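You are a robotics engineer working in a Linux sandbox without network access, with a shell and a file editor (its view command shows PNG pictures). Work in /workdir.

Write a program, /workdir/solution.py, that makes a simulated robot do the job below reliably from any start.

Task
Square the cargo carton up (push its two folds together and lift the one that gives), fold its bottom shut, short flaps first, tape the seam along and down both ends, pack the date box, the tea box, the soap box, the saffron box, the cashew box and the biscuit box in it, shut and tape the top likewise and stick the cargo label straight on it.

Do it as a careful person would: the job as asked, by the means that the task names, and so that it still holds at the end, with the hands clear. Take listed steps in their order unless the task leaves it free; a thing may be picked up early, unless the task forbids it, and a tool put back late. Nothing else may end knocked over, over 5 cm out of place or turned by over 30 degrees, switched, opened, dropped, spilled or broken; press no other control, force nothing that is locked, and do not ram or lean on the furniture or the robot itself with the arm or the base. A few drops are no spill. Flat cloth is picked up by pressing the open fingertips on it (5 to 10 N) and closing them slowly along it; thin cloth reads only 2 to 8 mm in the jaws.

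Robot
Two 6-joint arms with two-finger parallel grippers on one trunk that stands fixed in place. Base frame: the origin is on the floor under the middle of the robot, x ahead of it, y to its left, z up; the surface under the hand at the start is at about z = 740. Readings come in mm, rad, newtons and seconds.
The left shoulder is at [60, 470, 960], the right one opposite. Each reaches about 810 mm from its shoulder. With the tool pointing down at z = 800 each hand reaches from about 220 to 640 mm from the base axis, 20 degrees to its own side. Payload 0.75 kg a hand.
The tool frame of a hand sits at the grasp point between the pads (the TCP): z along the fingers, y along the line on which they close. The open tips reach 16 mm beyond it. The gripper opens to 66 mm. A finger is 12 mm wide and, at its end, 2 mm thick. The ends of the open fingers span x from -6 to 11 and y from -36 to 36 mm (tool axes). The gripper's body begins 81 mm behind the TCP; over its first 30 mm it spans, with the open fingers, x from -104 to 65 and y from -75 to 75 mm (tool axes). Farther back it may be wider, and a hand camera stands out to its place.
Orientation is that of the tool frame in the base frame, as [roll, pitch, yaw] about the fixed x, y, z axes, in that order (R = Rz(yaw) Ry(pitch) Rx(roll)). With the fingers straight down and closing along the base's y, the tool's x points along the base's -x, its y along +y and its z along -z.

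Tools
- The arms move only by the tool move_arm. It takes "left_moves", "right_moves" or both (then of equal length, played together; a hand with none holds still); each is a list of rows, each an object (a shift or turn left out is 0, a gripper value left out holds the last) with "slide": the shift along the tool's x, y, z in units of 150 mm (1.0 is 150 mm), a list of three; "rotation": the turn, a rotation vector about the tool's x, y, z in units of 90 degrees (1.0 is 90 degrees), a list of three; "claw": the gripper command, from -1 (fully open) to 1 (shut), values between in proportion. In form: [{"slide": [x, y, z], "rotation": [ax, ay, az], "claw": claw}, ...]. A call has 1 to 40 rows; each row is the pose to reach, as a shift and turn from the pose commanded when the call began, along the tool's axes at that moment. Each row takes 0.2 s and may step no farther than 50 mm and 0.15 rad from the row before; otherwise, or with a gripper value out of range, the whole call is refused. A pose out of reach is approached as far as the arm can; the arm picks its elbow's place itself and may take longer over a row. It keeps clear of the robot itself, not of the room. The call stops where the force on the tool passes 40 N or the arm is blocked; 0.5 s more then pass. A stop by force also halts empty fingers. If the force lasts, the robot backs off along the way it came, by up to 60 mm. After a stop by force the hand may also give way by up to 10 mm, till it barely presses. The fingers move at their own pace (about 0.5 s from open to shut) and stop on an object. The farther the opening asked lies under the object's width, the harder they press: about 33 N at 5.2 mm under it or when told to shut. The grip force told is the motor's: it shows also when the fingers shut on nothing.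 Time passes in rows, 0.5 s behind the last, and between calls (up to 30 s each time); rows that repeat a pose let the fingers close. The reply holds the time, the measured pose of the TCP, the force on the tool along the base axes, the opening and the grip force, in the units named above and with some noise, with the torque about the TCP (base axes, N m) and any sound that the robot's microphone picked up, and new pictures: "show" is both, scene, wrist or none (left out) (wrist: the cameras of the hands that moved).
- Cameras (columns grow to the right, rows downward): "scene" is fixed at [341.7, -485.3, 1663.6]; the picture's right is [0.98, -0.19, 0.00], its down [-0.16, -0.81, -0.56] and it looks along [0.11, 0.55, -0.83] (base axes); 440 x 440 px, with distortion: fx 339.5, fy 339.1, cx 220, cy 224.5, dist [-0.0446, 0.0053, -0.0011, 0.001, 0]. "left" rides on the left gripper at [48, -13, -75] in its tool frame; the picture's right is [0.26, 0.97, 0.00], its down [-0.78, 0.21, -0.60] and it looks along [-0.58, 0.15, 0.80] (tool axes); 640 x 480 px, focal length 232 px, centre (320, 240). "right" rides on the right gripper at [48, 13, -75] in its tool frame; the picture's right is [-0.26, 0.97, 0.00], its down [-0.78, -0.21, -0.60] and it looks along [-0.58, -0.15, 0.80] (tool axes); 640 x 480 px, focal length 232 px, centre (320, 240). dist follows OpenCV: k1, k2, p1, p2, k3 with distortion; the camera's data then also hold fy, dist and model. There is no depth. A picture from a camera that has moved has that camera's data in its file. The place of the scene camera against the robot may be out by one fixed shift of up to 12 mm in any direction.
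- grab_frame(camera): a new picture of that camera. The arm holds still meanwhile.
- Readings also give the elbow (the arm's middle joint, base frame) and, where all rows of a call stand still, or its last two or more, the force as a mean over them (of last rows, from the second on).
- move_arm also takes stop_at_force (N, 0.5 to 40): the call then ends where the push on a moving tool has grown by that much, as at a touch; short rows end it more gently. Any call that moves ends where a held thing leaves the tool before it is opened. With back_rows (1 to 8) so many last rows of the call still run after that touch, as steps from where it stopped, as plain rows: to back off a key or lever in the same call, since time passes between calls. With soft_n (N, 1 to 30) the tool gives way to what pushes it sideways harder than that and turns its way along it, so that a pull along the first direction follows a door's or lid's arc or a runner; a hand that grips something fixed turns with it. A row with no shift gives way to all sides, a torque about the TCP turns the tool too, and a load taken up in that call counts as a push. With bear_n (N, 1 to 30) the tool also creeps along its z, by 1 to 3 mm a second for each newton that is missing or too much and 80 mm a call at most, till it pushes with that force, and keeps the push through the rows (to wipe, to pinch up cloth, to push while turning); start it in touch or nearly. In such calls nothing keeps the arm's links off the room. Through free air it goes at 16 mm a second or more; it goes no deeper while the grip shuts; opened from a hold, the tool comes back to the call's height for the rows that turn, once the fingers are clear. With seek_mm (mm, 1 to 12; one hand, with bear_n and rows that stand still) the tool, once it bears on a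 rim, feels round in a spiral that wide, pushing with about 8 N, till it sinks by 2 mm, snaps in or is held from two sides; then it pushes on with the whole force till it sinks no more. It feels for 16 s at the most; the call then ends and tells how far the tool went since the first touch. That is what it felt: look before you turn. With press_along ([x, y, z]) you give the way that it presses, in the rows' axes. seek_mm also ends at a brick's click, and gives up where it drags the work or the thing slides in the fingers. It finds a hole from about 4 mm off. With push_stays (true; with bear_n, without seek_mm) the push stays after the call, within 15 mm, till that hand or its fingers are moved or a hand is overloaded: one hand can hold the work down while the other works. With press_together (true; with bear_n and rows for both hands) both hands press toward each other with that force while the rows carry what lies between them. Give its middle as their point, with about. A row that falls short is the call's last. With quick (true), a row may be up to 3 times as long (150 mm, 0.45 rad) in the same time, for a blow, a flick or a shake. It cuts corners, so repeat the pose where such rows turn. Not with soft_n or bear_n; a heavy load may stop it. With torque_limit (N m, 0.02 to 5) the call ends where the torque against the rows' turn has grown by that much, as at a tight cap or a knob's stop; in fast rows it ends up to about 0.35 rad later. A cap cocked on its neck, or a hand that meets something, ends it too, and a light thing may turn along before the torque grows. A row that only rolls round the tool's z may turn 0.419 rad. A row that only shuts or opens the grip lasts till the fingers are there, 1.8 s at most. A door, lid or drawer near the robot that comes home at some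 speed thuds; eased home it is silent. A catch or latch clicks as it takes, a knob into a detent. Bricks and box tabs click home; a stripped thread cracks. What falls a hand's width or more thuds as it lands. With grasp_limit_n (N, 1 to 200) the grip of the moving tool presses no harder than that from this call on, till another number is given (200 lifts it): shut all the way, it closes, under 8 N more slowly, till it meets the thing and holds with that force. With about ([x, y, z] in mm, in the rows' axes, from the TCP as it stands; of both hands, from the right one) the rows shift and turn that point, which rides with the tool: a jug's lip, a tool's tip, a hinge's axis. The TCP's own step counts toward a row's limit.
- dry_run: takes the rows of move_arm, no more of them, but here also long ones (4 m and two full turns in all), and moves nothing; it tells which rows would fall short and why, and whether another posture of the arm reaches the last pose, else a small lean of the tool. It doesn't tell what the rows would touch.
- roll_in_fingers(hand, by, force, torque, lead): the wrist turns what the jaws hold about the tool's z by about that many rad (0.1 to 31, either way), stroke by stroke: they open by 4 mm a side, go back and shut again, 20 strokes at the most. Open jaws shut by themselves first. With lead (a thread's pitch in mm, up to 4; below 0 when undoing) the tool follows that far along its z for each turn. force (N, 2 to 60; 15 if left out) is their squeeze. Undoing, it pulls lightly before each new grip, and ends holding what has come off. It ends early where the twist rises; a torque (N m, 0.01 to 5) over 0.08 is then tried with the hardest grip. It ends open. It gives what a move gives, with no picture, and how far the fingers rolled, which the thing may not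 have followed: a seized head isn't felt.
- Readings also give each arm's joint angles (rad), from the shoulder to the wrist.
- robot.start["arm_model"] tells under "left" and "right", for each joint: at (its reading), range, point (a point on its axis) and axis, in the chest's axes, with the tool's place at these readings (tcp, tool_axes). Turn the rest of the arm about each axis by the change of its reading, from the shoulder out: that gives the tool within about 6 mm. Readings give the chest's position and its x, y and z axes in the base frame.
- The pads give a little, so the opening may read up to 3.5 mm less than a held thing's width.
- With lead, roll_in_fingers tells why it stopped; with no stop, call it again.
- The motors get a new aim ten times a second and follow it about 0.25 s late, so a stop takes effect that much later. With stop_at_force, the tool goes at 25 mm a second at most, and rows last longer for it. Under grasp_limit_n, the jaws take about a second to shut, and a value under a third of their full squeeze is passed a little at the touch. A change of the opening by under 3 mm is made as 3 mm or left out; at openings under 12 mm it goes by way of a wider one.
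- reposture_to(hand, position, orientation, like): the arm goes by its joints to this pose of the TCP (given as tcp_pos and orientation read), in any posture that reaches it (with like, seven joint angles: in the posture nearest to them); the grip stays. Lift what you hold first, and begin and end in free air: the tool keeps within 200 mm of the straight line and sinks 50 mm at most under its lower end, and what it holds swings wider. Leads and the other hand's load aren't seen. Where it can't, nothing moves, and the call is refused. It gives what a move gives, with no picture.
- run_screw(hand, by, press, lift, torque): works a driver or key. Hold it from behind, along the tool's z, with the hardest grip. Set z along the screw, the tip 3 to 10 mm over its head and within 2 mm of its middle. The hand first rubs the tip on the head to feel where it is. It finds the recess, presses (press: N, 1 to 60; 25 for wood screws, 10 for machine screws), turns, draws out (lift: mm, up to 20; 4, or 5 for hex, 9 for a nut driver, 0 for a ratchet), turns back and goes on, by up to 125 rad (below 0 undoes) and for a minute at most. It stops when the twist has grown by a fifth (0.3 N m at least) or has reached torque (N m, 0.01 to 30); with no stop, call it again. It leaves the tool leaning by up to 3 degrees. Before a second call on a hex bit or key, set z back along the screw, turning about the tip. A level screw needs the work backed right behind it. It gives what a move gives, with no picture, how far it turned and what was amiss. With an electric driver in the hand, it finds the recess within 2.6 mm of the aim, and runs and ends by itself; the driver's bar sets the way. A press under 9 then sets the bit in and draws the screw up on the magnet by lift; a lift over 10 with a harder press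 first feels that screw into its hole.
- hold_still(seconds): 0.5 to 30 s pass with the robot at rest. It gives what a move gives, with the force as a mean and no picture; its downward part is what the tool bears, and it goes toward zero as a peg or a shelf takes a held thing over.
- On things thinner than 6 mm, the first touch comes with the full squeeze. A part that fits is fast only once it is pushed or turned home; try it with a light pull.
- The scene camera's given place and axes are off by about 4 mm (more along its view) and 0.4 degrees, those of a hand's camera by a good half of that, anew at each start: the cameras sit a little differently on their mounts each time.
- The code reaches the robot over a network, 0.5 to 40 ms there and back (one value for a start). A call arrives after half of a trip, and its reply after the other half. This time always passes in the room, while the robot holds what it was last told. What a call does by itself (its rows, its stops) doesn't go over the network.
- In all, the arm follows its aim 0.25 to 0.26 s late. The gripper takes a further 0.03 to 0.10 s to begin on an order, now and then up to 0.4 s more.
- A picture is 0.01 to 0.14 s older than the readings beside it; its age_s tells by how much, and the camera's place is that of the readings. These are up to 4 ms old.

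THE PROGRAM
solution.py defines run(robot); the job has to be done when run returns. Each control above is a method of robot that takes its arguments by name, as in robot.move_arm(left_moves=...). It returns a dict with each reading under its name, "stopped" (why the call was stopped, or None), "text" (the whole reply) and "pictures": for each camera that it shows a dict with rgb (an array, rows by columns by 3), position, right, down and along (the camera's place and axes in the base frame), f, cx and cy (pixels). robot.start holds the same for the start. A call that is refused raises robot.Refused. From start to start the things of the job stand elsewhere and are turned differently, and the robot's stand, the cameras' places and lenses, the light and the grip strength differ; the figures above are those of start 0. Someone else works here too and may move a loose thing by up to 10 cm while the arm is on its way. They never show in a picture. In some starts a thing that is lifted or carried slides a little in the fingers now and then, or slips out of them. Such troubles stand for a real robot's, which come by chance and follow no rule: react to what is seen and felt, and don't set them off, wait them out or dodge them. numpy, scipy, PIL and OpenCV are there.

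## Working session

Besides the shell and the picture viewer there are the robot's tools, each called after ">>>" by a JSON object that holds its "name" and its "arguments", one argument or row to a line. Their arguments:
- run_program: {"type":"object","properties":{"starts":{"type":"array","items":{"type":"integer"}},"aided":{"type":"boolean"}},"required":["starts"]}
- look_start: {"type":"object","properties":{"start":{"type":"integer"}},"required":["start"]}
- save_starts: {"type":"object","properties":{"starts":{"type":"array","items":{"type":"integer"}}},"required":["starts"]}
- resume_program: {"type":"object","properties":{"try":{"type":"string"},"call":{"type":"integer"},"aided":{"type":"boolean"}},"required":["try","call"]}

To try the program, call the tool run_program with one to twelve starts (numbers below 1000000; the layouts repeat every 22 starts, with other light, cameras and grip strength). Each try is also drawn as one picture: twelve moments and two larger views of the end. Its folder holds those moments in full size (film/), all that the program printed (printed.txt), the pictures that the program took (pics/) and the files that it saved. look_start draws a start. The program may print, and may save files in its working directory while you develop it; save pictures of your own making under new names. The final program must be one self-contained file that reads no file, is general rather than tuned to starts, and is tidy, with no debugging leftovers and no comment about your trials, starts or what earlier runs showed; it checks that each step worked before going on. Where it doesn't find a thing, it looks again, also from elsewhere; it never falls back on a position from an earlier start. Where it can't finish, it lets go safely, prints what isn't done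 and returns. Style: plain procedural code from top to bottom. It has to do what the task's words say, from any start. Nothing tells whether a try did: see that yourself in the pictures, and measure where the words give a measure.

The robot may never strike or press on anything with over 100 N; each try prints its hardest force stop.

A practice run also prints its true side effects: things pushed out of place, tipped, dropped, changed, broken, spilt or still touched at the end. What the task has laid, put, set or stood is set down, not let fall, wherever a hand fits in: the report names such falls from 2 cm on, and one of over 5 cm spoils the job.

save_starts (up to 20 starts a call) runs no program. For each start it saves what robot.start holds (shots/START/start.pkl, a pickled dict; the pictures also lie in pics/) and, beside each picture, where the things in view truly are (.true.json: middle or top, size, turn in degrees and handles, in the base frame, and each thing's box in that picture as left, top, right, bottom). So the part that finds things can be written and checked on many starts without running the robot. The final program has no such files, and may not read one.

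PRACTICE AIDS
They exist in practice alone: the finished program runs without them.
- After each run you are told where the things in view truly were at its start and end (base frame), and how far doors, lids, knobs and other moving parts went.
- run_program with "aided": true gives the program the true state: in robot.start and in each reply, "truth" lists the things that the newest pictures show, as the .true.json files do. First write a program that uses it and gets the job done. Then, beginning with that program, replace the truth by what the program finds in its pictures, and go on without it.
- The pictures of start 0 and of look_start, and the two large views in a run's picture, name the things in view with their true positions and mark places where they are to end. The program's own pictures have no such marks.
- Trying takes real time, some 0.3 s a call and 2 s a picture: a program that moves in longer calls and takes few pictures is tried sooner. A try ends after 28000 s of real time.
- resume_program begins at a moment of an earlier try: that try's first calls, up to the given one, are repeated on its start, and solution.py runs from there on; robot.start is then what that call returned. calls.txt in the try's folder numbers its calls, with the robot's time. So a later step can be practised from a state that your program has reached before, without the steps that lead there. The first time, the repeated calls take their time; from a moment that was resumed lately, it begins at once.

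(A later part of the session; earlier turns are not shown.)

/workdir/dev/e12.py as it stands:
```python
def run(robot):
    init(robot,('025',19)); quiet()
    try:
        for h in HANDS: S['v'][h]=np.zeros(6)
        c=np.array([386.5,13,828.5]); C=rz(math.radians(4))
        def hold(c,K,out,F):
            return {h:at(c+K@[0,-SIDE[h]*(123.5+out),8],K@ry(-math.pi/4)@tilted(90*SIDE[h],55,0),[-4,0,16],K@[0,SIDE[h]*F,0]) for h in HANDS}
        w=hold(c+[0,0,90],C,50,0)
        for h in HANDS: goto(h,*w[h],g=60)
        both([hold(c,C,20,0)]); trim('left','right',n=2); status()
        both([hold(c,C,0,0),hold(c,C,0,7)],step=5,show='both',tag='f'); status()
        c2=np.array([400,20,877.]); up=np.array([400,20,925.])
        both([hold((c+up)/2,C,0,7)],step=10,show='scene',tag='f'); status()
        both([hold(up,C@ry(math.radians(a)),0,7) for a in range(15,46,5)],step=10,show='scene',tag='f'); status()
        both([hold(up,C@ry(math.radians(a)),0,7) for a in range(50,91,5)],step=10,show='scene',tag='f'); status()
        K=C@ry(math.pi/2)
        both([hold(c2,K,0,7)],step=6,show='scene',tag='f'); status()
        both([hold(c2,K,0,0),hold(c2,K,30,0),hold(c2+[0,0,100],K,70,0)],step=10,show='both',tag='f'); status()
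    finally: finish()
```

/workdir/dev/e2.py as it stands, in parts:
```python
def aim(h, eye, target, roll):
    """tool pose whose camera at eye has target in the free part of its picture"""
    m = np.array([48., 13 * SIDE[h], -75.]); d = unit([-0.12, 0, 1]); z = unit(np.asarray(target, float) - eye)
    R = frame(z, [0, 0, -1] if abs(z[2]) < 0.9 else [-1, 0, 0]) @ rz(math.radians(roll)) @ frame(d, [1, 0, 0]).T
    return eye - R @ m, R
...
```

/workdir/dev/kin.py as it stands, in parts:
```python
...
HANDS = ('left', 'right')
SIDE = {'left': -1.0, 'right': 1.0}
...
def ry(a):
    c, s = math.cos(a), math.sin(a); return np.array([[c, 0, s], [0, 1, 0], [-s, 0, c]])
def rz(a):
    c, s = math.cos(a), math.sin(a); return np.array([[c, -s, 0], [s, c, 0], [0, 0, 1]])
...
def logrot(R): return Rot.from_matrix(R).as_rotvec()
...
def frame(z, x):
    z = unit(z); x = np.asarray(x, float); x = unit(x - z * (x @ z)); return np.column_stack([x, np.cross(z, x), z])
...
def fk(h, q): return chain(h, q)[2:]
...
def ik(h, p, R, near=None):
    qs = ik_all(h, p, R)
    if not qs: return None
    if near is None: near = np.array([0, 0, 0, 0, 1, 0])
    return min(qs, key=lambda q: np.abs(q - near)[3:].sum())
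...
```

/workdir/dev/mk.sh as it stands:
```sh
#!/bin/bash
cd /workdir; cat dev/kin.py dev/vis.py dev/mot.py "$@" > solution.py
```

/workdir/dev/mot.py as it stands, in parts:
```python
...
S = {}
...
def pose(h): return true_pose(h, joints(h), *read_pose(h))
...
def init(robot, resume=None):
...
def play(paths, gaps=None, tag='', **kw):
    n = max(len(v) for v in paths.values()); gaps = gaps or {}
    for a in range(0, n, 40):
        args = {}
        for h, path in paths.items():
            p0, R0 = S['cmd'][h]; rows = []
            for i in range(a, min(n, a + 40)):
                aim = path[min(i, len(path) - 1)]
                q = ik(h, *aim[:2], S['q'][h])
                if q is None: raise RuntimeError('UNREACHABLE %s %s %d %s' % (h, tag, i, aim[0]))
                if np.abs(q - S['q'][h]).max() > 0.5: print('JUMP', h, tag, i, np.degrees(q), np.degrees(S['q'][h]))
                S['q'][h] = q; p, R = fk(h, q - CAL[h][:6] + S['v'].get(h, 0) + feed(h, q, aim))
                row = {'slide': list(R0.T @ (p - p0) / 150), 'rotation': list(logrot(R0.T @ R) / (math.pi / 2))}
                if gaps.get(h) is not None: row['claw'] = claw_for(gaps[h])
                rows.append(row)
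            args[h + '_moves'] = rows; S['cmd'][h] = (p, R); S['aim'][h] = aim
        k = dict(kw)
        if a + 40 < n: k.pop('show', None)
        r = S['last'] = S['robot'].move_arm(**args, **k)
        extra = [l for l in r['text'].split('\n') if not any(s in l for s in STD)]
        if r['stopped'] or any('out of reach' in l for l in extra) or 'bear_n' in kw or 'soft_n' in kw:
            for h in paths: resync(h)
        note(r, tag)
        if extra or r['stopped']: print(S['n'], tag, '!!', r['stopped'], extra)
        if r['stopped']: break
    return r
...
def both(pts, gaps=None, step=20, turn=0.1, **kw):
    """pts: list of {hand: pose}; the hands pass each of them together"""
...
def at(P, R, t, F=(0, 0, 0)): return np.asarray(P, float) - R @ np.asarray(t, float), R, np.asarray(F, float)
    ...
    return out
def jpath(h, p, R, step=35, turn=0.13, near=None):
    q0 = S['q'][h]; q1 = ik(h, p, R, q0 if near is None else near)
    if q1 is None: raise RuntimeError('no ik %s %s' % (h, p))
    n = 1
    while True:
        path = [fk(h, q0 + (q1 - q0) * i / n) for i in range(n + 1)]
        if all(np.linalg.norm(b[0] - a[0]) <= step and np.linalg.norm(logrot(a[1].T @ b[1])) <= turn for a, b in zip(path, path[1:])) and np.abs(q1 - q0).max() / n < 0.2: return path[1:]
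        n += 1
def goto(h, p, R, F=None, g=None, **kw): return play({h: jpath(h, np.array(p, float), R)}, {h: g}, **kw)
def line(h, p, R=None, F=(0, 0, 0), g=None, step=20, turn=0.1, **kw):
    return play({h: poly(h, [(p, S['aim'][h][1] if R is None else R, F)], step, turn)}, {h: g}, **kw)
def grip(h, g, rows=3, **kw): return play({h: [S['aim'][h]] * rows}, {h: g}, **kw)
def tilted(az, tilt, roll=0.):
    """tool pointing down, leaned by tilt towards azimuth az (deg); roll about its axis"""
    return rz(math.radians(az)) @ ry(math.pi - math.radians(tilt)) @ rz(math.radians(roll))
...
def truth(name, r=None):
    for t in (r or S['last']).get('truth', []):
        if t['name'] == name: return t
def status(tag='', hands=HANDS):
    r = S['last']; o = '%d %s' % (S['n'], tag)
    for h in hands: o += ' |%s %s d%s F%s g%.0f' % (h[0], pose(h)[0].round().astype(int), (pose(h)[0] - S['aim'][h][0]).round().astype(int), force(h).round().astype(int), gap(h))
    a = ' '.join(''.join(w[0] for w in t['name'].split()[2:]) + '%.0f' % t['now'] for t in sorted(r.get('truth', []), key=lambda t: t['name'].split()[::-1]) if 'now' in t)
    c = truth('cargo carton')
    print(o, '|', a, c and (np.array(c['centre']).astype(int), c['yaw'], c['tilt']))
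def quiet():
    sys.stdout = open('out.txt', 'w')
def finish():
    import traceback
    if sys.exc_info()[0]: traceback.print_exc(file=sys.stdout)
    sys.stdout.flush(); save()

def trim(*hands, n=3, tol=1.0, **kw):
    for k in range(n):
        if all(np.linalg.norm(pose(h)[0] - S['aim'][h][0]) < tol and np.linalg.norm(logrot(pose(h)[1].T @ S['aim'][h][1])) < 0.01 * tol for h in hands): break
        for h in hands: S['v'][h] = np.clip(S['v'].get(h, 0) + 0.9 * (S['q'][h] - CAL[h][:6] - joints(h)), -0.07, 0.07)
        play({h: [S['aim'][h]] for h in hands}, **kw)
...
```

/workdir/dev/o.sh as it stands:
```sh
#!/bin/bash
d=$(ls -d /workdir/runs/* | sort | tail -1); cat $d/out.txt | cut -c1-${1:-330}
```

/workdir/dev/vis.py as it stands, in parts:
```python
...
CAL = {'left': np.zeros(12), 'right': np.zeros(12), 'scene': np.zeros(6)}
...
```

```bash
cd /workdir; dev/o.sh 900; cat runs/026*/calls.txt | tail -8
```

```text
21  !! None ["right hand out of reach, approached as far as the arm can: row 13 (row 13: the arm can't take that pose from this posture; short by 9.0 mm and 0.14 rad)"]
JUMP right  0 [ 24.8   8.8 121.6 -55.6  -2.8  27.9] [ 24.2   8.5 118.7  -2.9   3.7 -21. ]
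22  !! None ["right hand out of reach, approached as far as the arm can: row 1 (row 1: the arm can't take that pose from this posture; short by 23.0 mm and 0.105 rad)"]
22  |l [374 201 926] d[0 0 0] F[1 0 1] g60 |r [ 508 -267  934] d[0 0 0] F[2 0 1] g60 | bbf0 lbf-0 btf0 ltf0 rtf-0 bw95 lw85 rw85 (array([386,  20, 742]), -86.0, 0)
JUMP right f 1 [ 24.9   8.7 120.6  69.6   1.2 -95.7] [ 24.6   8.6 119.8  14.3   1.9 -39.4]
JUMP right f 2 [  25.1    8.9  121.3  121.1    2.  -148.2] [ 24.9   8.7 120.6  69.6   1.2 -95.7]
JUMP right f 5 [ 25.8   9.4 123.4 -34.8  -6.4   4.6] [  25.6    9.2  122.7  142.2    4.9 -171.4]
23 f !! None ["right hand out of reach, approached as far as the arm can: row 5 (row 5: the arm can't take that pose from this posture; short by 7.0 mm and 0.035 rad)"]
JUMP right f 40 [ 33.5  27.6 128.2 -43.3 -46.7 -32.1] [ 25.6   8.7 121.7  -1.8   2.8 -25.8]
Traceback (most recent call last):
  File "solution.py", line 348, in run
    both([hold(c,C,0,0),hold(c,C,0,7)],step=5,show='both',tag='f'); status()
    ~~~~^^^^^^^^^^^^^^^^^^^^^^^^^^^^^^^^^^^^^^^^^^^^^^^^^^^^^^^^^^
  File "solution.py", line 268, in both
    return play(paths, gaps, **kw)
  File "solution.py", line 246, in play
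    r = S['last'] = S['robot'].move_arm(**args, **k)
                    ~~~~~~~~~~~~~~~~~~~^^^^^^^^^^^^^
Refused: row 1 steps farther than a row can; nothing moved
16 41.4 s move_arm
17 47.6 s move_arm
18 49.1 s move_arm
19 53.7 s move_arm
20 58.4 s move_arm
21 61.6 s move_arm
22 62.3 s move_arm
23 65.2 s move_arm
```

View /workdir/runs/026_start18/film.png

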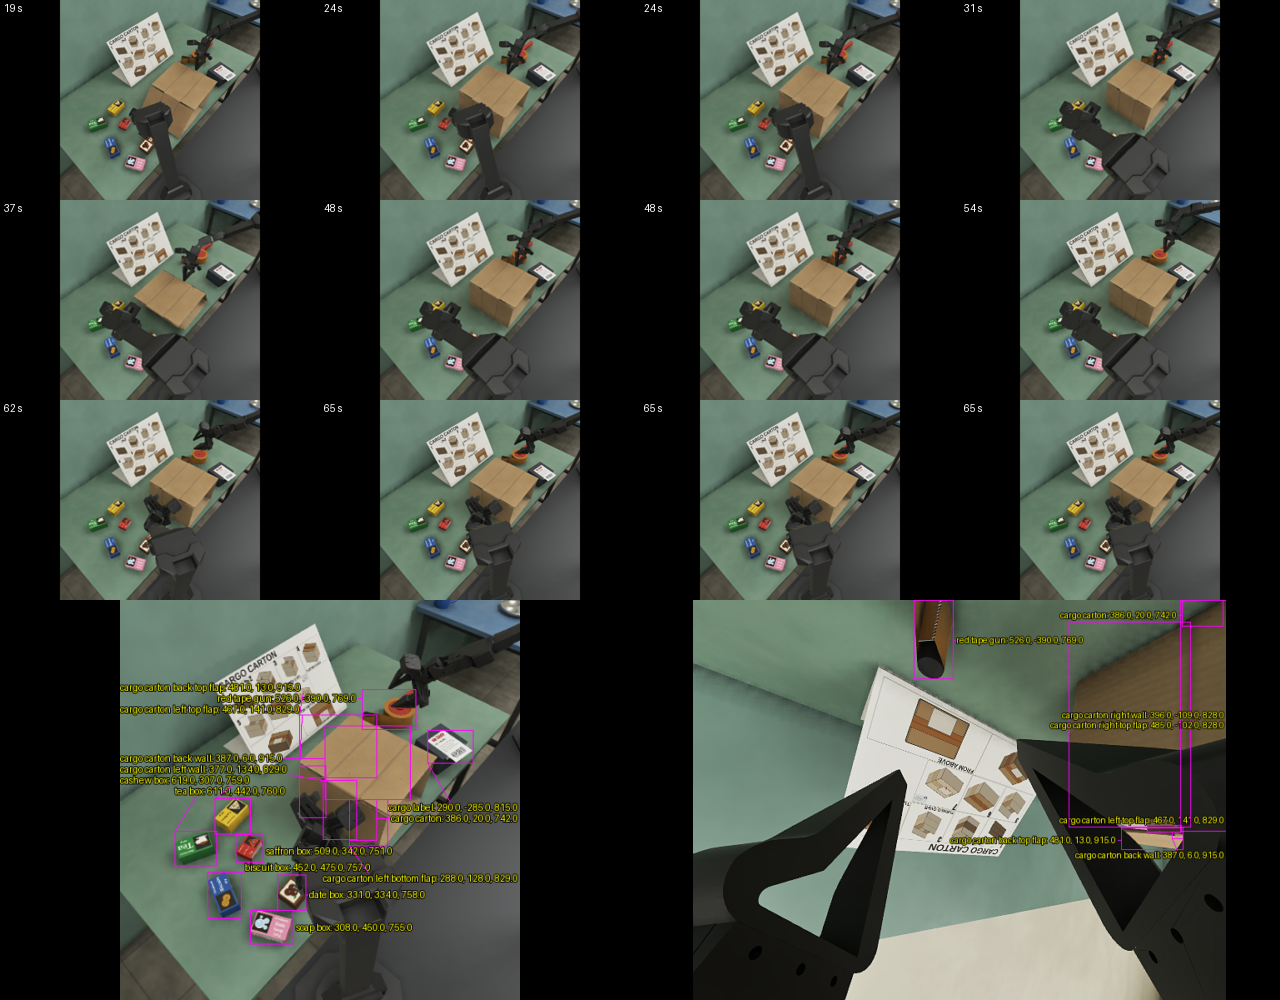

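```bash
cd /workdir; python - <<'E'
s=open('dev/mot.py').read()
a=s.index('def jpath'); b=s.index('def goto')
s=s[:a]+'''def jline(h, q0, q1, step=35, turn=0.13):
    n = 1
    while True:
        qs = [q0 + (q1 - q0) * i / n for i in range(n + 1)]; path = [fk(h, q) for q in qs]
        if all(np.linalg.norm(b[0] - a[0]) <= step and np.linalg.norm(logrot(a[1].T @ b[1])) <= turn for a, b in zip(path, path[1:])) and np.abs(q1 - q0).max() / n < 0.2:
            return [(p, R, np.zeros(3), q) for (p, R), q in zip(path, qs)][1:]
        n += 1
def jpath(h, p, R, step=35, turn=0.13, near=None):
    q0 = S['q'][h]; q1 = ik(h, p, R, q0 if near is None else near); way = [q0, q1]
    if q1 is None: raise RuntimeError('no ik %s %s' % (h, p))
    b0, b1 = q0[4] - CAL[h][4], q1[4] - CAL[h][4]
    if b0 * b1 < 0:
        a, b = (q0 + (q1 - q0) * np.clip((b0 - np.sign(b0) * e) / (b0 - b1), 0, 1) for e in (0.17, -0.17))
        a[[3, 5]] = b[[3, 5]] = q0[[3, 5]] + (q1 - q0)[[3, 5]] * max(abs(b0) - 0.17, 1e-6) / (max(abs(b0) - 0.17, 1e-6) + max(abs(b1) - 0.17, 1e-6))
        way = [q0, a, b, q1]
    return [x for a, b in zip(way, way[1:]) for x in jline(h, a, b, step, turn)]
'''+s[b:]
s=s.replace("q = ik(h, *aim[:2], S['q'][h])\n                if q is None: raise RuntimeError('UNREACH","q = aim[3] if len(aim) > 3 else ik(h, *aim[:2], S['q'][h]); aim = aim[:3]\n                if q is None: raise RuntimeError('UNREACH")
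s=s.replace("def goto(h, p, R, F=None, g=None, **kw): return play({h: jpath(h, np.array(p, float), R)}","def goto(h, p, R, F=None, g=None, near=None, **kw): return play({h: jpath(h, np.array(p, float), R, near=near)}")
open('dev/mot.py','w').write(s)
E
dev/mk.sh dev/e12.py; python dev/dry.py 18 -v 2>&1 | cut -c1-150 | grep dry
```

```text
  dry 20 left 22 [ 25.   1. 143. -45. -41. -20.] min q4 3
  dry 21 right 21 [ 27.   9. 132. -69. -45. -12.] min q4 0
  dry 22 left 5 [ 31.  23. 140. -26. -53. -40.] min q4 43
  dry 22 right 5 [ 32.  28. 130. -50. -52. -33.] min q4 46
  dry 23 left 9 [ 36.  24. 137. -23. -52. -40.] min q4 51
  dry 23 right 9 [ 37.  28. 128. -47. -51. -33.] min q4 50
  dry 24 left 5 [ 34.  14. 137. -30. -43. -32.] min q4 43
  dry 24 right 5 [ 37.  20. 127. -54. -44. -23.] min q4 44
  dry 25 left 12 [ 24.  12. 117. -99. -50.  67.] min q4 34
  dry 25 right 12 [  31.   21.  103. -114.  -57.   71.] min q4 40
  dry 26 left 9 [  19.   28.   99. -104.  -79.  106.] min q4 53
  dry 26 right 9 [  27.   38.   81. -116.  -87.  111.] min q4 60
  dry 27 left 8 [  19.   34.  100. -103.  -77.   99.] min q4 77
  dry 27 right 8 [  27.   44.   82. -116.  -84.  106.] min q4 84
  dry 28 left 19 [   8.   19.  103. -110.  -88.  108.] min q4 77
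  dry 28 right 19 [  17.   31.   85. -121.  -95.  112.] min q4 84
```

>>> {"name": "resume_program", "arguments": {
  "try": "025_start18",
  "call": 19,
  "aided": true
}}

```text
start 18: the program ran to its end; ended at 83 s after 11 calls; force stops 0; side effects: none; picture: runs/027_start18/film.png
truly, at the start (base frame, mm): cargo carton middle [383.0, 102.0, 742.0], turned -86.0 degrees; date box middle [331.0, 334.0, 758.0], turned 96.0 degrees; cargo carton inside top [339.0, 99.0, 828.0], turned -86.0 degrees; tea box middle [611.0, 442.0, 760.0], turned 66.0 degrees; soap box middle [308.0, 450.0, 755.0], turned -153.0 degrees; saffron box middle [509.0, 342.0, 751.0], turned -74.0 degrees; cashew box middle [619.0, 307.0, 759.0], turned 99.0 degrees; biscuit box middle [452.0, 475.0, 757.0], turned -20.0 degrees; cargo label middle [292.0, -286.0, 815.0], turned -101.0 degrees; cargo carton back bottom flap middle [300.0, -74.0, 752.0], turned to 0.0 degrees (shut 90.0, open 0.0); cargo carton back wall middle [394.0, -68.0, 752.0], turned to 178.0 degrees (shut 90.0, open 0.0); cargo carton front bottom flap middle [289.0, 96.0, 742.0], turned to 0.0 degrees (shut 90.0, open 0.0); cargo carton left bottom flap middle [291.0, 131.0, 749.0], turned to 0.0 degrees (shut 90.0, open 0.0); cargo carton left wall middle [381.0, 137.0, 749.0], turned to 2.0 degrees (shut 90.0, open 0.0); cargo carton back top flap middle [488.0, -62.0, 752.0], turned to 0.0 degrees (shut 90.0, open 0.0); cargo carton front top flap middle [477.0, 108.0, 742.0], turned to 0.0 degrees (shut 90.0, open 0.0)
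truly, at the end (base frame, mm): cargo carton middle [355.0, 113.0, 742.0], turned -78.0 degrees; date box middle [331.0, 334.0, 758.0], turned 96.0 degrees; cargo carton inside top [312.0, 104.0, 828.0], turned -78.0 degrees; tea box middle [611.0, 442.0, 760.0], turned 66.0 degrees; soap box middle [308.0, 450.0, 755.0], turned -153.0 degrees; biscuit box middle [452.0, 475.0, 757.0], turned -20.0 degrees; cargo label middle [290.0, -285.0, 815.0], turned -99.0 degrees; cargo carton left top flap middle [431.0, 190.0, 804.0], turned to 0.0 degrees (shut 90.0, open 0.0); cargo carton left wall middle [343.0, 172.0, 804.0], turned to 44.0 degrees (shut 90.0, open 0.0); cargo carton right wall middle [393.0, -66.0, 801.0], turned to 44.0 degrees (shut 90.0, open 0.0); cargo carton back wall middle [380.0, -7.0, 864.0], turned to 136.0 degrees (shut 90.0, open 0.0); cargo carton right top flap middle [481.0, -47.0, 801.0], turned to -0.0 degrees (shut 90.0, open 0.0); cargo carton back top flap middle [472.0, 12.0, 864.0], turned to 0.1 degrees (shut 90.0, open 0.0); cargo carton right bottom flap middle [305.0, -84.0, 801.0], turned to -0.0 degrees (shut 90.0, open 0.0); cargo carton left bottom flap middle [255.0, 153.0, 804.0], turned to -0.0 degrees (shut 90.0, open 0.0); cargo carton back bottom flap middle [289.0, -26.0, 864.0], turned to 0.1 degrees (shut 90.0, open 0.0)
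truly, parts that move: cargo carton back bottom flap turns from 90 (shut) to 0 (open) degrees: 0 at the start, 0 to 0.1 on the way, 0.1 at the end; cargo carton back wall turns from 90 (shut) to 0 (open) degrees: 178 at the start, 93.7 to 178 on the way, 136 at the end; cargo carton front bottom flap turns from 90 (shut) to 0 (open) degrees: 0 at the start, 0 to 0 on the way, 0 at the end; cargo carton left bottom flap turns from 90 (shut) to 0 (open) degrees: 0 at the start, 0 to 0 on the way, -0 at the end; cargo carton left wall turns from 90 (shut) to 0 (open) degrees: 2 at the start, 2 to 86.3 on the way, 44 at the end; cargo carton back top flap turns from 90 (shut) to 0 (open) degrees: 0 at the start, 0 to 0.1 on the way, 0.1 at the end; cargo carton front top flap turns from 90 (shut) to 0 (open) degrees: 0 at the start, 0 to 0 on the way, 0 at the end; cargo carton right wall turns from 90 (shut) to 0 (open) degrees: 85 at the start, 37.2 to 86.3 on the way, 44 at the end
```

```bash
cd /workdir; dev/o.sh 400; python dev/mont.py - 4 0.8 scene
```

```text
24  |l [371 170 841] d[ 0 -1  0] F[-2  0  2] g60 |r [ 394 -146  842] d[1 0 1] F[-4 -3  8] g60 | bbf0 lbf-0 rbf-0 ltf0 rtf-0 bw95 lw85 rw85 (array([386,  20, 742]), -86.0, 0)
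25  |l [374 153 841] d[1 2 1] F[-3 10  1] g60 |r [ 393 -127  839] d[ 1 -2 -2] F[  0 -10   0] g60 | bbf0 lbf-0 rbf-0 ltf0 rtf-0 bw94 lw86 rw86 (array([389,  18, 743]), -83.0, 1)
26  |l [377 155 882] d[-2  0 -6] F[-2  7 -3] g60 |r [ 398 -125  878] d[ -1  -3 -11] F[-1 -8 -3] g60 | lbf-0 rbf-0 btf0 ltf0 rtf-0 bw94 lw86 rw86 (array([388,  20, 745]), -84.0, 1)
27  |l [383 148 937] d[-13 -11   0] F[-3  1 -1] g60 |r [ 402 -103  938] d[-13  15   2] F[-4 -2  0] g60 | lbf-0 rbf-0 btf0 ltf0 rtf-0 bw102 lw78 rw78 (array([381,  60, 742]), -83.0, 0)
28  |l [391 149 929] d[-12 -11   0] F[-3  1  0] g60 |r [ 412 -103  931] d[-9 15  2] F[-3 -2  3] g60 | bbf0 rbf-0 btf0 ltf0 rtf-0 bw119 lw61 rw61 (array([377,  68, 742]), -83.0, 0)
29  |l [393 148 885] d[-10 -12   4] F[-1  0  1] g60 |r [ 415 -102  886] d[-6 16  4] F[ 1 -2  2] g60 | rbf-0 btf0 ltf0 rtf-0 bw143 lw37 rw37 (array([355, 113, 742]), -78.0, 0)
30  |l [393 227 972] d[-4 -2 -9] F[ 2 -1 -1] g60 |r [ 425 -183  968] d[ -1   5 -13] F[-1  0 -2] g60 | bbf0 lbf-0 rbf-0 btf0 ltf0 rtf-0 bw136 lw44 rw44 (array([355, 113, 742]), -78.0, 0)
/workdir/runs/027_start18 6 (1408, 704)
```

View /workdir/v.png

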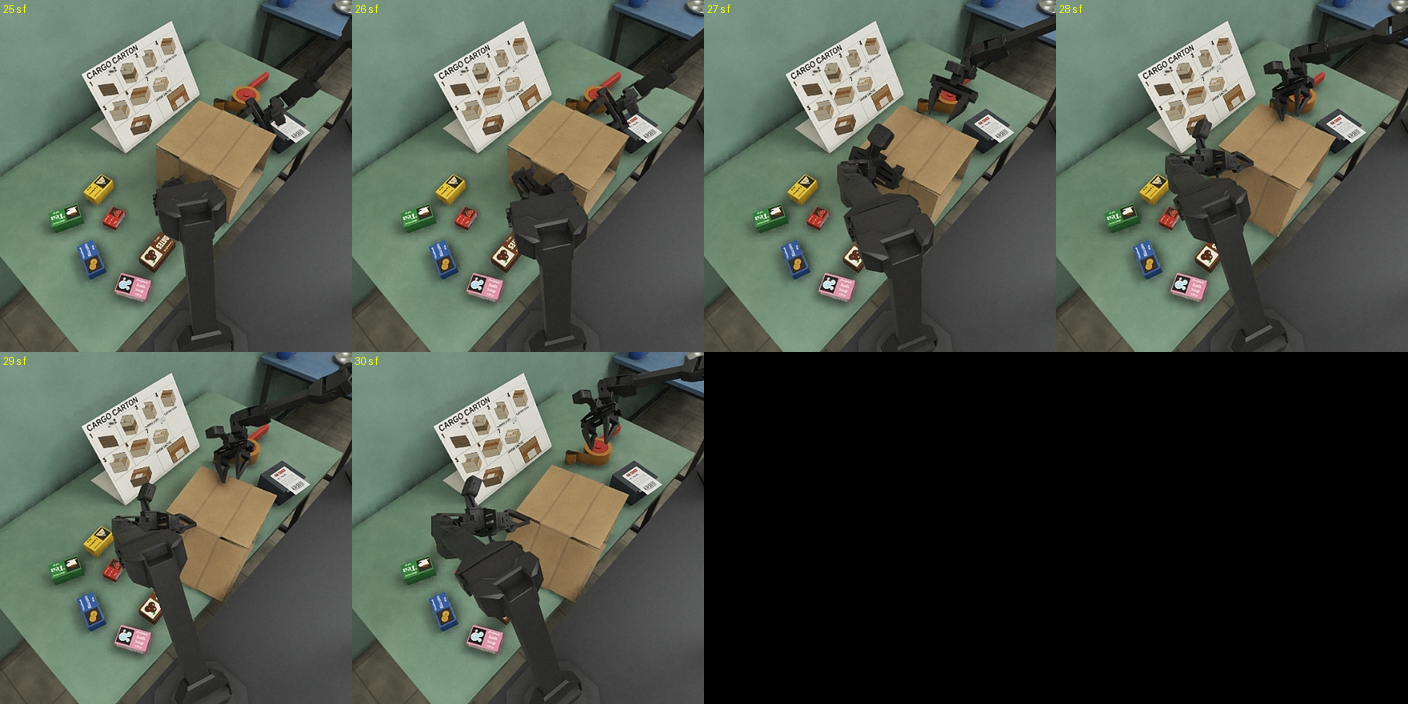

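```bash
cd /workdir; cat > dev/e13.py <<'E'
def run(robot):
    init(robot,('027',24)); quiet()
    try:
        c=np.array([386.5,13,828.5]); C=rz(math.radians(4))
        def hold(c,K,out,F):
            return {h:at(c+K@[0,-SIDE[h]*(123.5+out),8],K@ry(-math.pi/4)@tilted(90*SIDE[h],55,0),[-4,0,16],K@[0,SIDE[h]*F,0]) for h in HANDS}
        both([hold(c,C,0,0),hold(c,C,0,14)],step=5,show='both',tag='f'); status(); print(truth('cargo carton'))
        for z in (10,20,30,45,60):
            both([hold(c+[0,0,z],C,0,14)]*1,step=5,show='scene',tag='f'); status()
        for F in (12,10,8,6,4):
            both([hold(c+[0,0,z],C,0,F)]*4,step=5,show='scene',tag='f'); status()
    finally: finish()
E
dev/mk.sh dev/e13.py
```

```text
(no output)
```

>>> {"name": "resume_program", "arguments": {
  "try": "027_start18",
  "call": 24,
  "aided": true
}}

```text
start 18: the program ran to its end; ended at 82 s after 11 calls; force stops 0; side effects: parcel right is still touched; parcel left is still touched; parcel right bottom is still touched; picture: runs/028_start18/film.png
truly, at the start (base frame, mm): cargo carton middle [383.0, 102.0, 742.0], turned -86.0 degrees; date box middle [331.0, 334.0, 758.0], turned 96.0 degrees; cargo carton inside top [339.0, 99.0, 828.0], turned -86.0 degrees; tea box middle [611.0, 442.0, 760.0], turned 66.0 degrees; soap box middle [308.0, 450.0, 755.0], turned -153.0 degrees; saffron box middle [509.0, 342.0, 751.0], turned -74.0 degrees; cashew box middle [619.0, 307.0, 759.0], turned 99.0 degrees; biscuit box middle [452.0, 475.0, 757.0], turned -20.0 degrees; cargo label middle [292.0, -286.0, 815.0], turned -101.0 degrees; cargo carton back bottom flap middle [300.0, -74.0, 752.0], turned to 0.0 degrees (shut 90.0, open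 0.0); cargo carton back wall middle [394.0, -68.0, 752.0], turned to 178.0 degrees (shut 90.0, open 0.0); cargo carton front bottom flap middle [289.0, 96.0, 742.0], turned to 0.0 degrees (shut 90.0, open 0.0); cargo carton left bottom flap middle [291.0, 131.0, 749.0], turned to 0.0 degrees (shut 90.0, open 0.0); cargo carton left wall middle [381.0, 137.0, 749.0], turned to 2.0 degrees (shut 90.0, open 0.0); cargo carton back top flap middle [488.0, -62.0, 752.0], turned to 0.0 degrees (shut 90.0, open 0.0); cargo carton front top flap middle [477.0, 108.0, 742.0], turned to 0.0 degrees (shut 90.0, open 0.0)
truly, at the end (base frame, mm): cargo carton middle [401.0, 33.0, 780.0], turned -76.0 degrees; date box middle [331.0, 334.0, 758.0], turned 96.0 degrees; tea box middle [611.0, 442.0, 760.0], turned 66.0 degrees; soap box middle [308.0, 450.0, 755.0], turned -153.0 degrees; saffron box middle [509.0, 342.0, 751.0], turned -74.0 degrees; cashew box middle [619.0, 307.0, 759.0], turned 99.0 degrees; biscuit box middle [452.0, 475.0, 757.0], turned -20.0 degrees; cargo label middle [290.0, -285.0, 815.0], turned -99.0 degrees; cargo carton right wall middle [431.0, -90.0, 903.0], turned to 63.2 degrees (shut 90.0, open 0.0); cargo carton right bottom flap middle [344.0, -112.0, 903.0], turned to -0.0 degrees (shut 90.0, open 0.0); cargo carton left wall middle [376.0, 134.0, 828.0], turned to 63.2 degrees (shut 90.0, open 0.0); cargo carton left bottom flap middle [288.0, 113.0, 828.0], turned to -0.0 degrees (shut 90.0, open 0.0); cargo carton left top flap middle [463.0, 156.0, 828.0], turned to 0.0 degrees (shut 90.0, open 0.0); cargo carton right top flap middle [519.0, -68.0, 903.0], turned to -0.0 degrees (shut 90.0, open 0.0); cargo carton back wall middle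 [406.0, 11.0, 951.0], turned to 116.8 degrees (shut 90.0, open 0.0); cargo carton back bottom flap middle [315.0, -12.0, 951.0], turned to 0.0 degrees (shut 90.0, open 0.0)
truly, parts that move: cargo carton back bottom flap turns from 90 (shut) to 0 (open) degrees: 0 at the start, 0 to 0 on the way, 0 at the end; cargo carton back wall turns from 90 (shut) to 0 (open) degrees: 178 at the start, 95 to 178 on the way, 116.8 at the end; cargo carton front bottom flap turns from 90 (shut) to 0 (open) degrees: 0 at the start, 0 to 0 on the way, 0 at the end; cargo carton left bottom flap turns from 90 (shut) to 0 (open) degrees: 0 at the start, 0 to 0 on the way, -0 at the end; cargo carton left wall turns from 90 (shut) to 0 (open) degrees: 2 at the start, 2 to 85 on the way, 63.2 at the end; cargo carton back top flap turns from 90 (shut) to 0 (open) degrees: 0 at the start, 0 to 0 on the way, 0 at the end; cargo carton front top flap turns from 90 (shut) to 0 (open) degrees: 0 at the start, 0 to 0 on the way, 0 at the end; cargo carton right wall turns from 90 (shut) to 0 (open) degrees: 85 at the start, 50.7 to 85 on the way, 63.2 at the end
```

```bash
cd /workdir; dev/o.sh 400; python dev/mont.py - 3 0.7 all: 25,30
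```

```text
25  |l [361 134 847] d[-11 -18   7] F[-2  2  2] g60 |r [ 375 -106  843] d[-17  20   3] F[-1 -3  0] g60 | bbf0 fbf0 lbf-0 rbf-0 ltf0 lw52 rw52 (array([400,  30, 795]), -76.0, 26)
{'name': 'cargo carton', 'centre': [400.0, 30.0, 795.0], 'size': [240.0, 101.0, 4.0], 'yaw': -76.0, 'tilt': 26, 'foot_top_z': [740.0, 850.0]}
26  |l [362 133 853] d[-11 -18   2] F[ 0  2 -2] g60 |r [ 374 -105  848] d[-18  21  -2] F[ 0 -1 -3] g60 | bbf0 fbf0 lbf-0 rbf-0 ltf0 lw51 rw51 (array([400,  31, 796]), -77.0, 27)
27  |l [363 132 864] d[-10 -19   3] F[ 1  0 -2] g60 |r [ 375 -104  859] d[-17  22  -1] F[ 1  0 -2] g60 | bbf0 fbf0 lbf-0 rbf-0 ltf0 lw51 rw51 (array([399,  32, 797]), -77.0, 28)
28  |l [362 131 874] d[-11 -20   3] F[ 1  0 -2] g60 |r [ 376 -103  870] d[-16  22   0] F[ 2  0 -3] g60 | bbf0 lbf-0 rbf-0 ltf0 bw129 lw51 rw51 (array([399,  33, 799]), -77.0, 28)
29  |l [363 132 890] d[ -9 -20   5] F[ 2 -1 -2] g60 |r [ 376 -104  886] d[-16  22   0] F[ 1  1 -3] g60 | bbf0 lbf-0 rbf-0 ltf0 bw129 lw51 rw51 (array([398,  35, 799]), -77.0, 29)
30  |l [362 132 903] d[-11 -19   2] F[ 0  0 -1] g60 |r [ 376 -104  901] d[-17  22   0] F[ 1  0 -2] g60 | bbf0 lbf-0 rbf-0 ltf0 bw128 lw52 rw52 (array([398,  36, 799]), -77.0, 29)
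31  |l [362 133 903] d[-11 -19   2] F[ 1 -1 -2] g60 |r [ 376 -105  900] d[-16  21  -1] F[ 1  0 -2] g60 | bbf0 lbf-0 rbf-0 ltf0 bw127 lw53 rw53 (array([398,  36, 798]), -77.0, 28)
32  |l [365 135 902] d[ -8 -16   2] F[ 1  0 -2] g60 |r [ 380 -108  900] d[-12  18  -1] F[ 2  0 -2] g60 | bbf0 lbf-0 rbf-0 ltf0 bw124 lw56 rw56 (array([398,  33, 794]), -77.0, 26)
33  |l [366 137 903] d[ -7 -14   2] F[ 0  0 -1] g60 |r [ 382 -110  899] d[-10  15  -2] F[ 1  1 -2] g60 | lbf-0 rbf-0 ltf0 rtf-0 bw122 lw58 rw58 (array([398,  32, 791]), -77.0, 25)
34  |l [369 141 901] d[ -3 -11   1] F[ 2  1 -3] g60 |r [ 385 -114  898] d[-7 12 -2] F[ 3  0 -2] g60 | bbf0 lbf-0 rbf-0 ltf0 bw119 lw61 rw61 (array([401,  35, 784]), -76.0, 21)
35  |l [370 142 901] d[-2 -9  1] F[ 2  0 -1] g60 |r [ 388 -117  898] d[-4  9 -3] F[ 3  1 -2] g60 | lbf-0 rbf-0 ltf0 rtf-0 bw117 lw63 rw63 (array([401,  33, 780]), -76.0, 18)
/workdir/runs/028_start18 4 (1344, 672)
```

View /workdir/v.png

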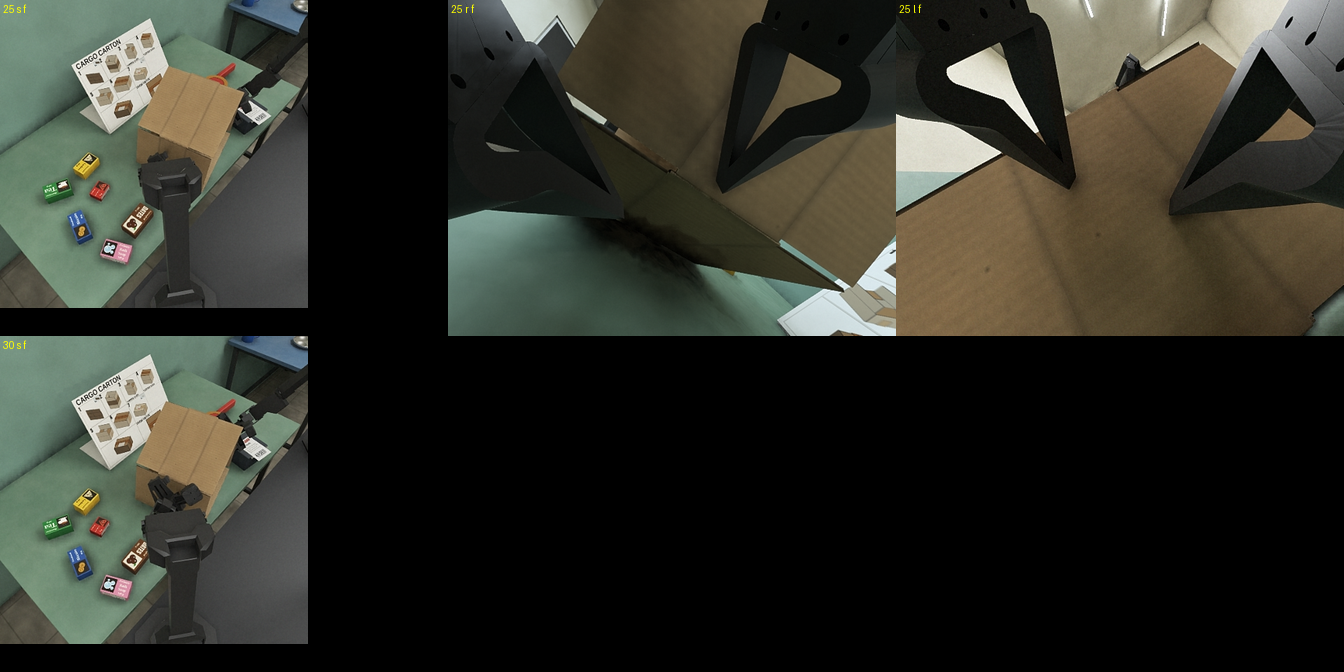

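```bash
cd /workdir
cat > dev/e14.py <<'E'
def run(robot):
    init(robot,('025',19)); quiet()
    try:
        for h in HANDS: S['v'][h]=np.zeros(6)
        c=np.array([386.5,13,828.5]); C=rz(math.radians(4))
        R0=rz(math.radians(-22))@frame([1,0,0],[0,-1,0])
        def hold(c,K,out=0): return at(c+K@([-112,-7,86.5]-out*R0[:,2]),K@R0,[2,0,0])
        print(pose('left'),np.degrees(S['q']['left']))
        p,R,F=hold(c,C,60)
        goto('left',p+[0,0,40],R,g=36); line('left',p,R); trim('left',n=2); status()
        line('left',*hold(c,C)); trim('left',n=1,show='both',tag='f'); status()
        grip('left',0,4,show='both',tag='f'); status()
        for z in (20,40,60,80):
            line('left',*hold(c+[0,0,z],C),step=8,show='scene',tag='f'); status()
        for a in (15,30,45,60,75,90):
            line('left',*hold(c+[-a*0.3,a*0.5,80],C@rz(math.radians(a*0.3))@ry(math.radians(a))),step=10,show='scene',tag='f'); status()
    finally: finish()
E
dev/mk.sh dev/e14.py; python dev/dry.py 18 -v 2>&1 | cut -c1-150 | grep -i -E "dry|error|unreach"
```

```text
DRY jump left [ 32.   7. 119.  60.  10.  16.] [ 39.  10. 118.  12.  -0.  45.]
DRY jump left [ 39.  10. 118.  12.  -0.  45.] [ 45.  12. 117.  60. -10.  16.]
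  dry 20 left 18 [ 93.  30. 111.  86. -83.  53.] min q4 0
  dry 21 left 2 [ 93.  36. 111.  85. -84.  59.] min q4 83
  dry 22 left 4 [ 85.  38. 106.  78. -79.  57.] min q4 79
  dry 23 left 4 [ 85.  38. 106.  78. -79.  57.] min q4 79
  dry 24 left 3 [ 85.  35. 107.  79. -78.  55.] min q4 78
  dry 25 left 3 [ 85.  32. 107.  80. -77.  52.] min q4 77
  dry 26 left 3 [ 85.  29. 107.  80. -76.  49.] min q4 76
  dry 27 left 3 [ 85.  26. 107.  81. -76.  46.] min q4 76
  dry 28 left 4 [ 81.  20. 100.  98. -66.  34.] min q4 66
  dry 29 left 4 [ 76.  17.  92. 118. -61.  20.] min q4 61
  dry 30 left 4 [ 68.  16.  84. 138. -61.   7.] min q4 60
  dry 31 left 4 [ 59.  16.  77. 158. -63.  -3.] min q4 61
DRY jump left [ 52.  17.  75. 172. -64.  -9.] [ 50.  18.  74.  -4.  65. 169.]
  dry 32 left 4 [ 50.  18.  74.  -4.  65. 169.] min q4 63
  dry 33 left 4 [ 40.  19.  74.  13.  64. 163.] min q4 63
```

```bash
cd /workdir; python - <<'E'
s=open('dev/mot.py').read()
s=s.replace("        way = [q0, a, b, q1]\n","        m = (a + b) / 2; m[4] = CAL[h][4]; e = np.sign(b0) * 0.06 * np.eye(6)[4]\n        way = [q0, a, m + e, m - e, b, q1]\n")
open('dev/mot.py','w').write(s)
s=open('dev/e14.py').read()
s=s.replace("rz(math.radians(-22))@frame([1,0,0],[0,-1,0])","rz(math.radians(-18))@frame([1,0,0],[0,1,0])").replace("R,g=36)","R,g=36,near=np.radians([0,0,0,-90,80,50]))")
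open('dev/e14.py','w').write(s)
E
dev/mk.sh dev/e14.py; python dev/dry.py 18 -v 2>&1 | cut -c1-150 | grep -i -E "dry|error|unreach"
```

```text
  dry 20 left 30 [ 93.  32. 106. -90.  83.  50.] min q4 64
  dry 21 left 2 [ 93.  38. 105. -91.  83.  55.] min q4 83
  dry 22 left 4 [ 85.  40. 102. -97.  78.  54.] min q4 78
  dry 23 left 4 [ 85.  40. 102. -97.  78.  54.] min q4 78
  dry 24 left 3 [ 85.  37. 102. -97.  78.  52.] min q4 78
  dry 25 left 3 [ 85.  34. 102. -96.  77.  49.] min q4 77
  dry 26 left 3 [ 85.  31. 102. -96.  77.  46.] min q4 77
  dry 27 left 3 [ 85.  29. 102. -95.  76.  43.] min q4 76
  dry 28 left 4 [ 82.  23.  95. -78.  68.  31.] min q4 68
  dry 29 left 4 [ 76.  20.  86. -60.  64.  17.] min q4 64
  dry 30 left 4 [ 69.  19.  78. -40.  64.   5.] min q4 64
  dry 31 left 4 [ 60.  20.  71. -22.  67.  -4.] min q4 64
  dry 32 left 4 [ 51.  21.  67.  -5.  70. -11.] min q4 67
  dry 33 left 4 [ 41.  22.  68.  11.  71. -16.] min q4 70
```

>>> {"name": "resume_program", "arguments": {
  "try": "025_start18",
  "call": 19,
  "aided": true
}}

```text
start 18: the program ran to its end; ended at 79 s after 17 calls; force stops 0; side effects: parcel back bottom is still touched; picture: runs/029_start18/film.png
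truly, at the start (base frame, mm): cargo carton middle [383.0, 102.0, 742.0], turned -86.0 degrees; date box middle [331.0, 334.0, 758.0], turned 96.0 degrees; cargo carton inside top [339.0, 99.0, 828.0], turned -86.0 degrees; tea box middle [611.0, 442.0, 760.0], turned 66.0 degrees; soap box middle [308.0, 450.0, 755.0], turned -153.0 degrees; saffron box middle [509.0, 342.0, 751.0], turned -74.0 degrees; cashew box middle [619.0, 307.0, 759.0], turned 99.0 degrees; biscuit box middle [452.0, 475.0, 757.0], turned -20.0 degrees; cargo label middle [292.0, -286.0, 815.0], turned -101.0 degrees; cargo carton back bottom flap middle [300.0, -74.0, 752.0], turned to 0.0 degrees (shut 90.0, open 0.0); cargo carton back wall middle [394.0, -68.0, 752.0], turned to 178.0 degrees (shut 90.0, open 0.0); cargo carton front bottom flap middle [289.0, 96.0, 742.0], turned to 0.0 degrees (shut 90.0, open 0.0); cargo carton left bottom flap middle [291.0, 131.0, 749.0], turned to 0.0 degrees (shut 90.0, open 0.0); cargo carton left wall middle [381.0, 137.0, 749.0], turned to 2.0 degrees (shut 90.0, open 0.0); cargo carton back top flap middle [488.0, -62.0, 752.0], turned to 0.0 degrees (shut 90.0, open 0.0); cargo carton front top flap middle [477.0, 108.0, 742.0], turned to 0.0 degrees (shut 90.0, open 0.0)
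truly, at the end (base frame, mm): cargo carton middle [309.0, -15.0, 906.0], turned -58.0 degrees; date box middle [331.0, 334.0, 758.0], turned 96.0 degrees; cargo carton inside top [383.0, 24.0, 957.0], turned -58.0 degrees; tea box middle [611.0, 442.0, 760.0], turned 66.0 degrees; soap box middle [308.0, 450.0, 755.0], turned -153.0 degrees; saffron box middle [509.0, 342.0, 751.0], turned -74.0 degrees; cashew box middle [619.0, 307.0, 759.0], turned 99.0 degrees; biscuit box middle [452.0, 475.0, 757.0], turned -20.0 degrees; cargo label middle [290.0, -285.0, 815.0], turned -99.0 degrees; cargo carton back bottom flap middle [468.0, 46.0, 1010.0], turned to -3.1 degrees (shut 90.0, open 0.0); cargo carton right bottom flap middle [451.0, -94.0, 988.0], turned to -0.0 degrees (shut 90.0, open 0.0); cargo carton back wall middle [467.0, 57.0, 917.0], turned to 97.1 degrees (shut 90.0, open 0.0); cargo carton left bottom flap middle [324.0, 112.0, 1014.0], turned to 0.4 degrees (shut 90.0, open 0.0); cargo carton right wall middle [452.0, -82.0, 898.0], turned to 82.9 degrees (shut 90.0, open 0.0); cargo carton left wall middle [325.0, 124.0, 924.0], turned to 82.9 degrees (shut 90.0, open 0.0); cargo carton front bottom flap middle [309.0, -27.0, 999.0], turned to 0.0 degrees (shut 90.0, open 0.0)
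truly, parts that move: cargo carton back bottom flap turns from 90 (shut) to 0 (open) degrees: 0 at the start, -3.1 to 1 on the way, -3.1 at the end; cargo carton back wall turns from 90 (shut) to 0 (open) degrees: 178 at the start, 95 to 178 on the way, 97.1 at the end; cargo carton front bottom flap turns from 90 (shut) to 0 (open) degrees: 0 at the start, 0 to 0 on the way, 0 at the end; cargo carton left bottom flap turns from 90 (shut) to 0 (open) degrees: 0 at the start, 0 to 0.4 on the way, 0.4 at the end; cargo carton left wall turns from 90 (shut) to 0 (open) degrees: 2 at the start, 2 to 85 on the way, 82.9 at the end; cargo carton back top flap turns from 90 (shut) to 0 (open) degrees: 0 at the start, 0 to 0 on the way, 0 at the end; cargo carton front top flap turns from 90 (shut) to 0 (open) degrees: 0 at the start, 0 to 0 on the way, 0 at the end; cargo carton right wall turns from 90 (shut) to 0 (open) degrees: 85 at the start, 68 to 85 on the way, 82.9 at the end
```

```bash
cd /workdir; dev/o.sh 400; python dev/mont.py - 4 0.8 scene
```

```text
(array([363.3, 363.2, 947. ]), array([[-1. , -0.1,  0. ],
       [-0.1,  0.8, -0.5],
       [ 0. , -0.5, -0.8]])) [ -0.7  -4.8 122.8  35.8  64.8 -13.1]
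23  |l [217  11 915] d[1 0 0] F[0 3 0] g36 |r [ 400 -190  987] d[ -2  -1 -11] F[2 1 0] g0 | bbf0 fbf0 lbf0 rbf-0 btf0 rtf-0 bw112 lw68 rw68 (array([381,  19, 742]), -83.0, 0)
25  |l [273  -6 916] d[-2 -2  1] F[-1  4  2] g36 |r [ 400 -191  987] d[ -2  -1 -11] F[ 3  0 -1] g0 | bbf-0 fbf0 lbf0 rbf-0 bw112 lw68 rw68 (array([381,  18, 742]), -83.0, 0)
26  |l [274  -6 914] d[-1 -2 -1] F[-1  3  0] g2 |r [ 400 -191  987] d[ -2  -1 -11] F[ 1  1 -1] g0 | bbf1 fbf0 lbf0 rbf-0 bw104 lw76 rw76 (array([378,   0, 747]), -80.0, 2)
27  |l [274  -6 923] d[ -1  -2 -12] F[ 0 -2 -4] g2 |r [ 400 -191  987] d[ -2  -1 -11] F[ 1  0 -1] g0 | bbf1 fbf0 lbf0 rbf-0 bw100 lw80 rw80 (array([381,  -9, 753]), -80.0, 2)
28  |l [274  -8 945] d[ -1  -4 -10] F[ 0 -4 -4] g2 |r [ 399 -191  987] d[ -2  -2 -11] F[ 2  1 -1] g0 | bbf1 lbf0 rbf-0 rtf-0 bw100 lw80 rw80 (array([380, -13, 774]), -80.0, 2)
29  |l [274  -7 964] d[ -1  -3 -11] F[-1 -2 -4] g2 |r [ 399 -191  987] d[ -2  -2 -11] F[0 1 0] g0 | bbf1 lbf0 rbf-0 rtf-0 bw100 lw80 rw80 (array([380, -10, 793]), -80.0, 2)
30  |l [274  -6 982] d[ -1  -2 -13] F[ 0 -1 -3] g2 |r [ 399 -191  987] d[ -2  -2 -11] F[2 0 0] g0 | bbf1 lbf0 rbf-0 rtf-0 bw100 lw80 rw80 (array([380,  -8, 811]), -80.0, 2)
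31  |l [ 295   -5 1007] d[ -3  -4 -14] F[ 0  1 -3] g2 |r [ 400 -191  987] d[ -1  -2 -11] F[ 1  1 -1] g0 | bbf1 lbf0 rbf-0 rtf-0 bw100 lw80 rw80 (array([354,  -5, 815]), -76.0, 17)
32  |l [ 323    3 1025] d[ -3  -4 -15] F[-1  0 -4] g2 |r [ 400 -191  987] d[ -1  -2 -11] F[ 2  1 -1] g0 | bbf1 fbf0 lbf0 rbf-0 bw99 lw81 rw81 (array([332,  -6, 825]), -72.0, 32)
33  |l [ 357   17 1040] d[ -1  -5 -10] F[ 0  0 -3] g2 |r [ 400 -191  987] d[ -1  -2 -11] F[1 1 0] g0 | bbf-2 fbf0 lbf0 rbf-0 bw98 lw82 rw82 (array([332, -12, 839]), -68.0, 42)
34  |l [ 387   38 1048] d[-2 -3 -1] F[-2  4 -3] g2 |r [ 400 -191  987] d[ -1  -2 -10] F[2 1 0] g0 | bbf-3 fbf0 lbf0 rbf-0 bw97 lw83 rw83 (array([320, -14, 863]), -64.0, 56)
35  |l [ 416   64 1041] d[-1 -3  1] F[-3  4 -3] g2 |r [ 400 -191  987] d[ -1  -2 -10] F[1 1 0] g0 | bbf-3 fbf0 lbf0 rbf-0 bw97 lw83 rw83 (array([311, -15, 884]), -61.0, 71)
36  |l [ 438   92 1025] d[ 0 -3  3] F[-4  4 -3] g2 |r [ 400 -191  987] d[ -1  -2 -10] F[ 2  2 -2] g0 | bbf-3 fbf0 lbf0 rbf-0 bw97 lw83 rw83 (array([310, -15, 906]), -58.0, 86)
/workdir/runs/029_start18 12 (1408, 1056)
```

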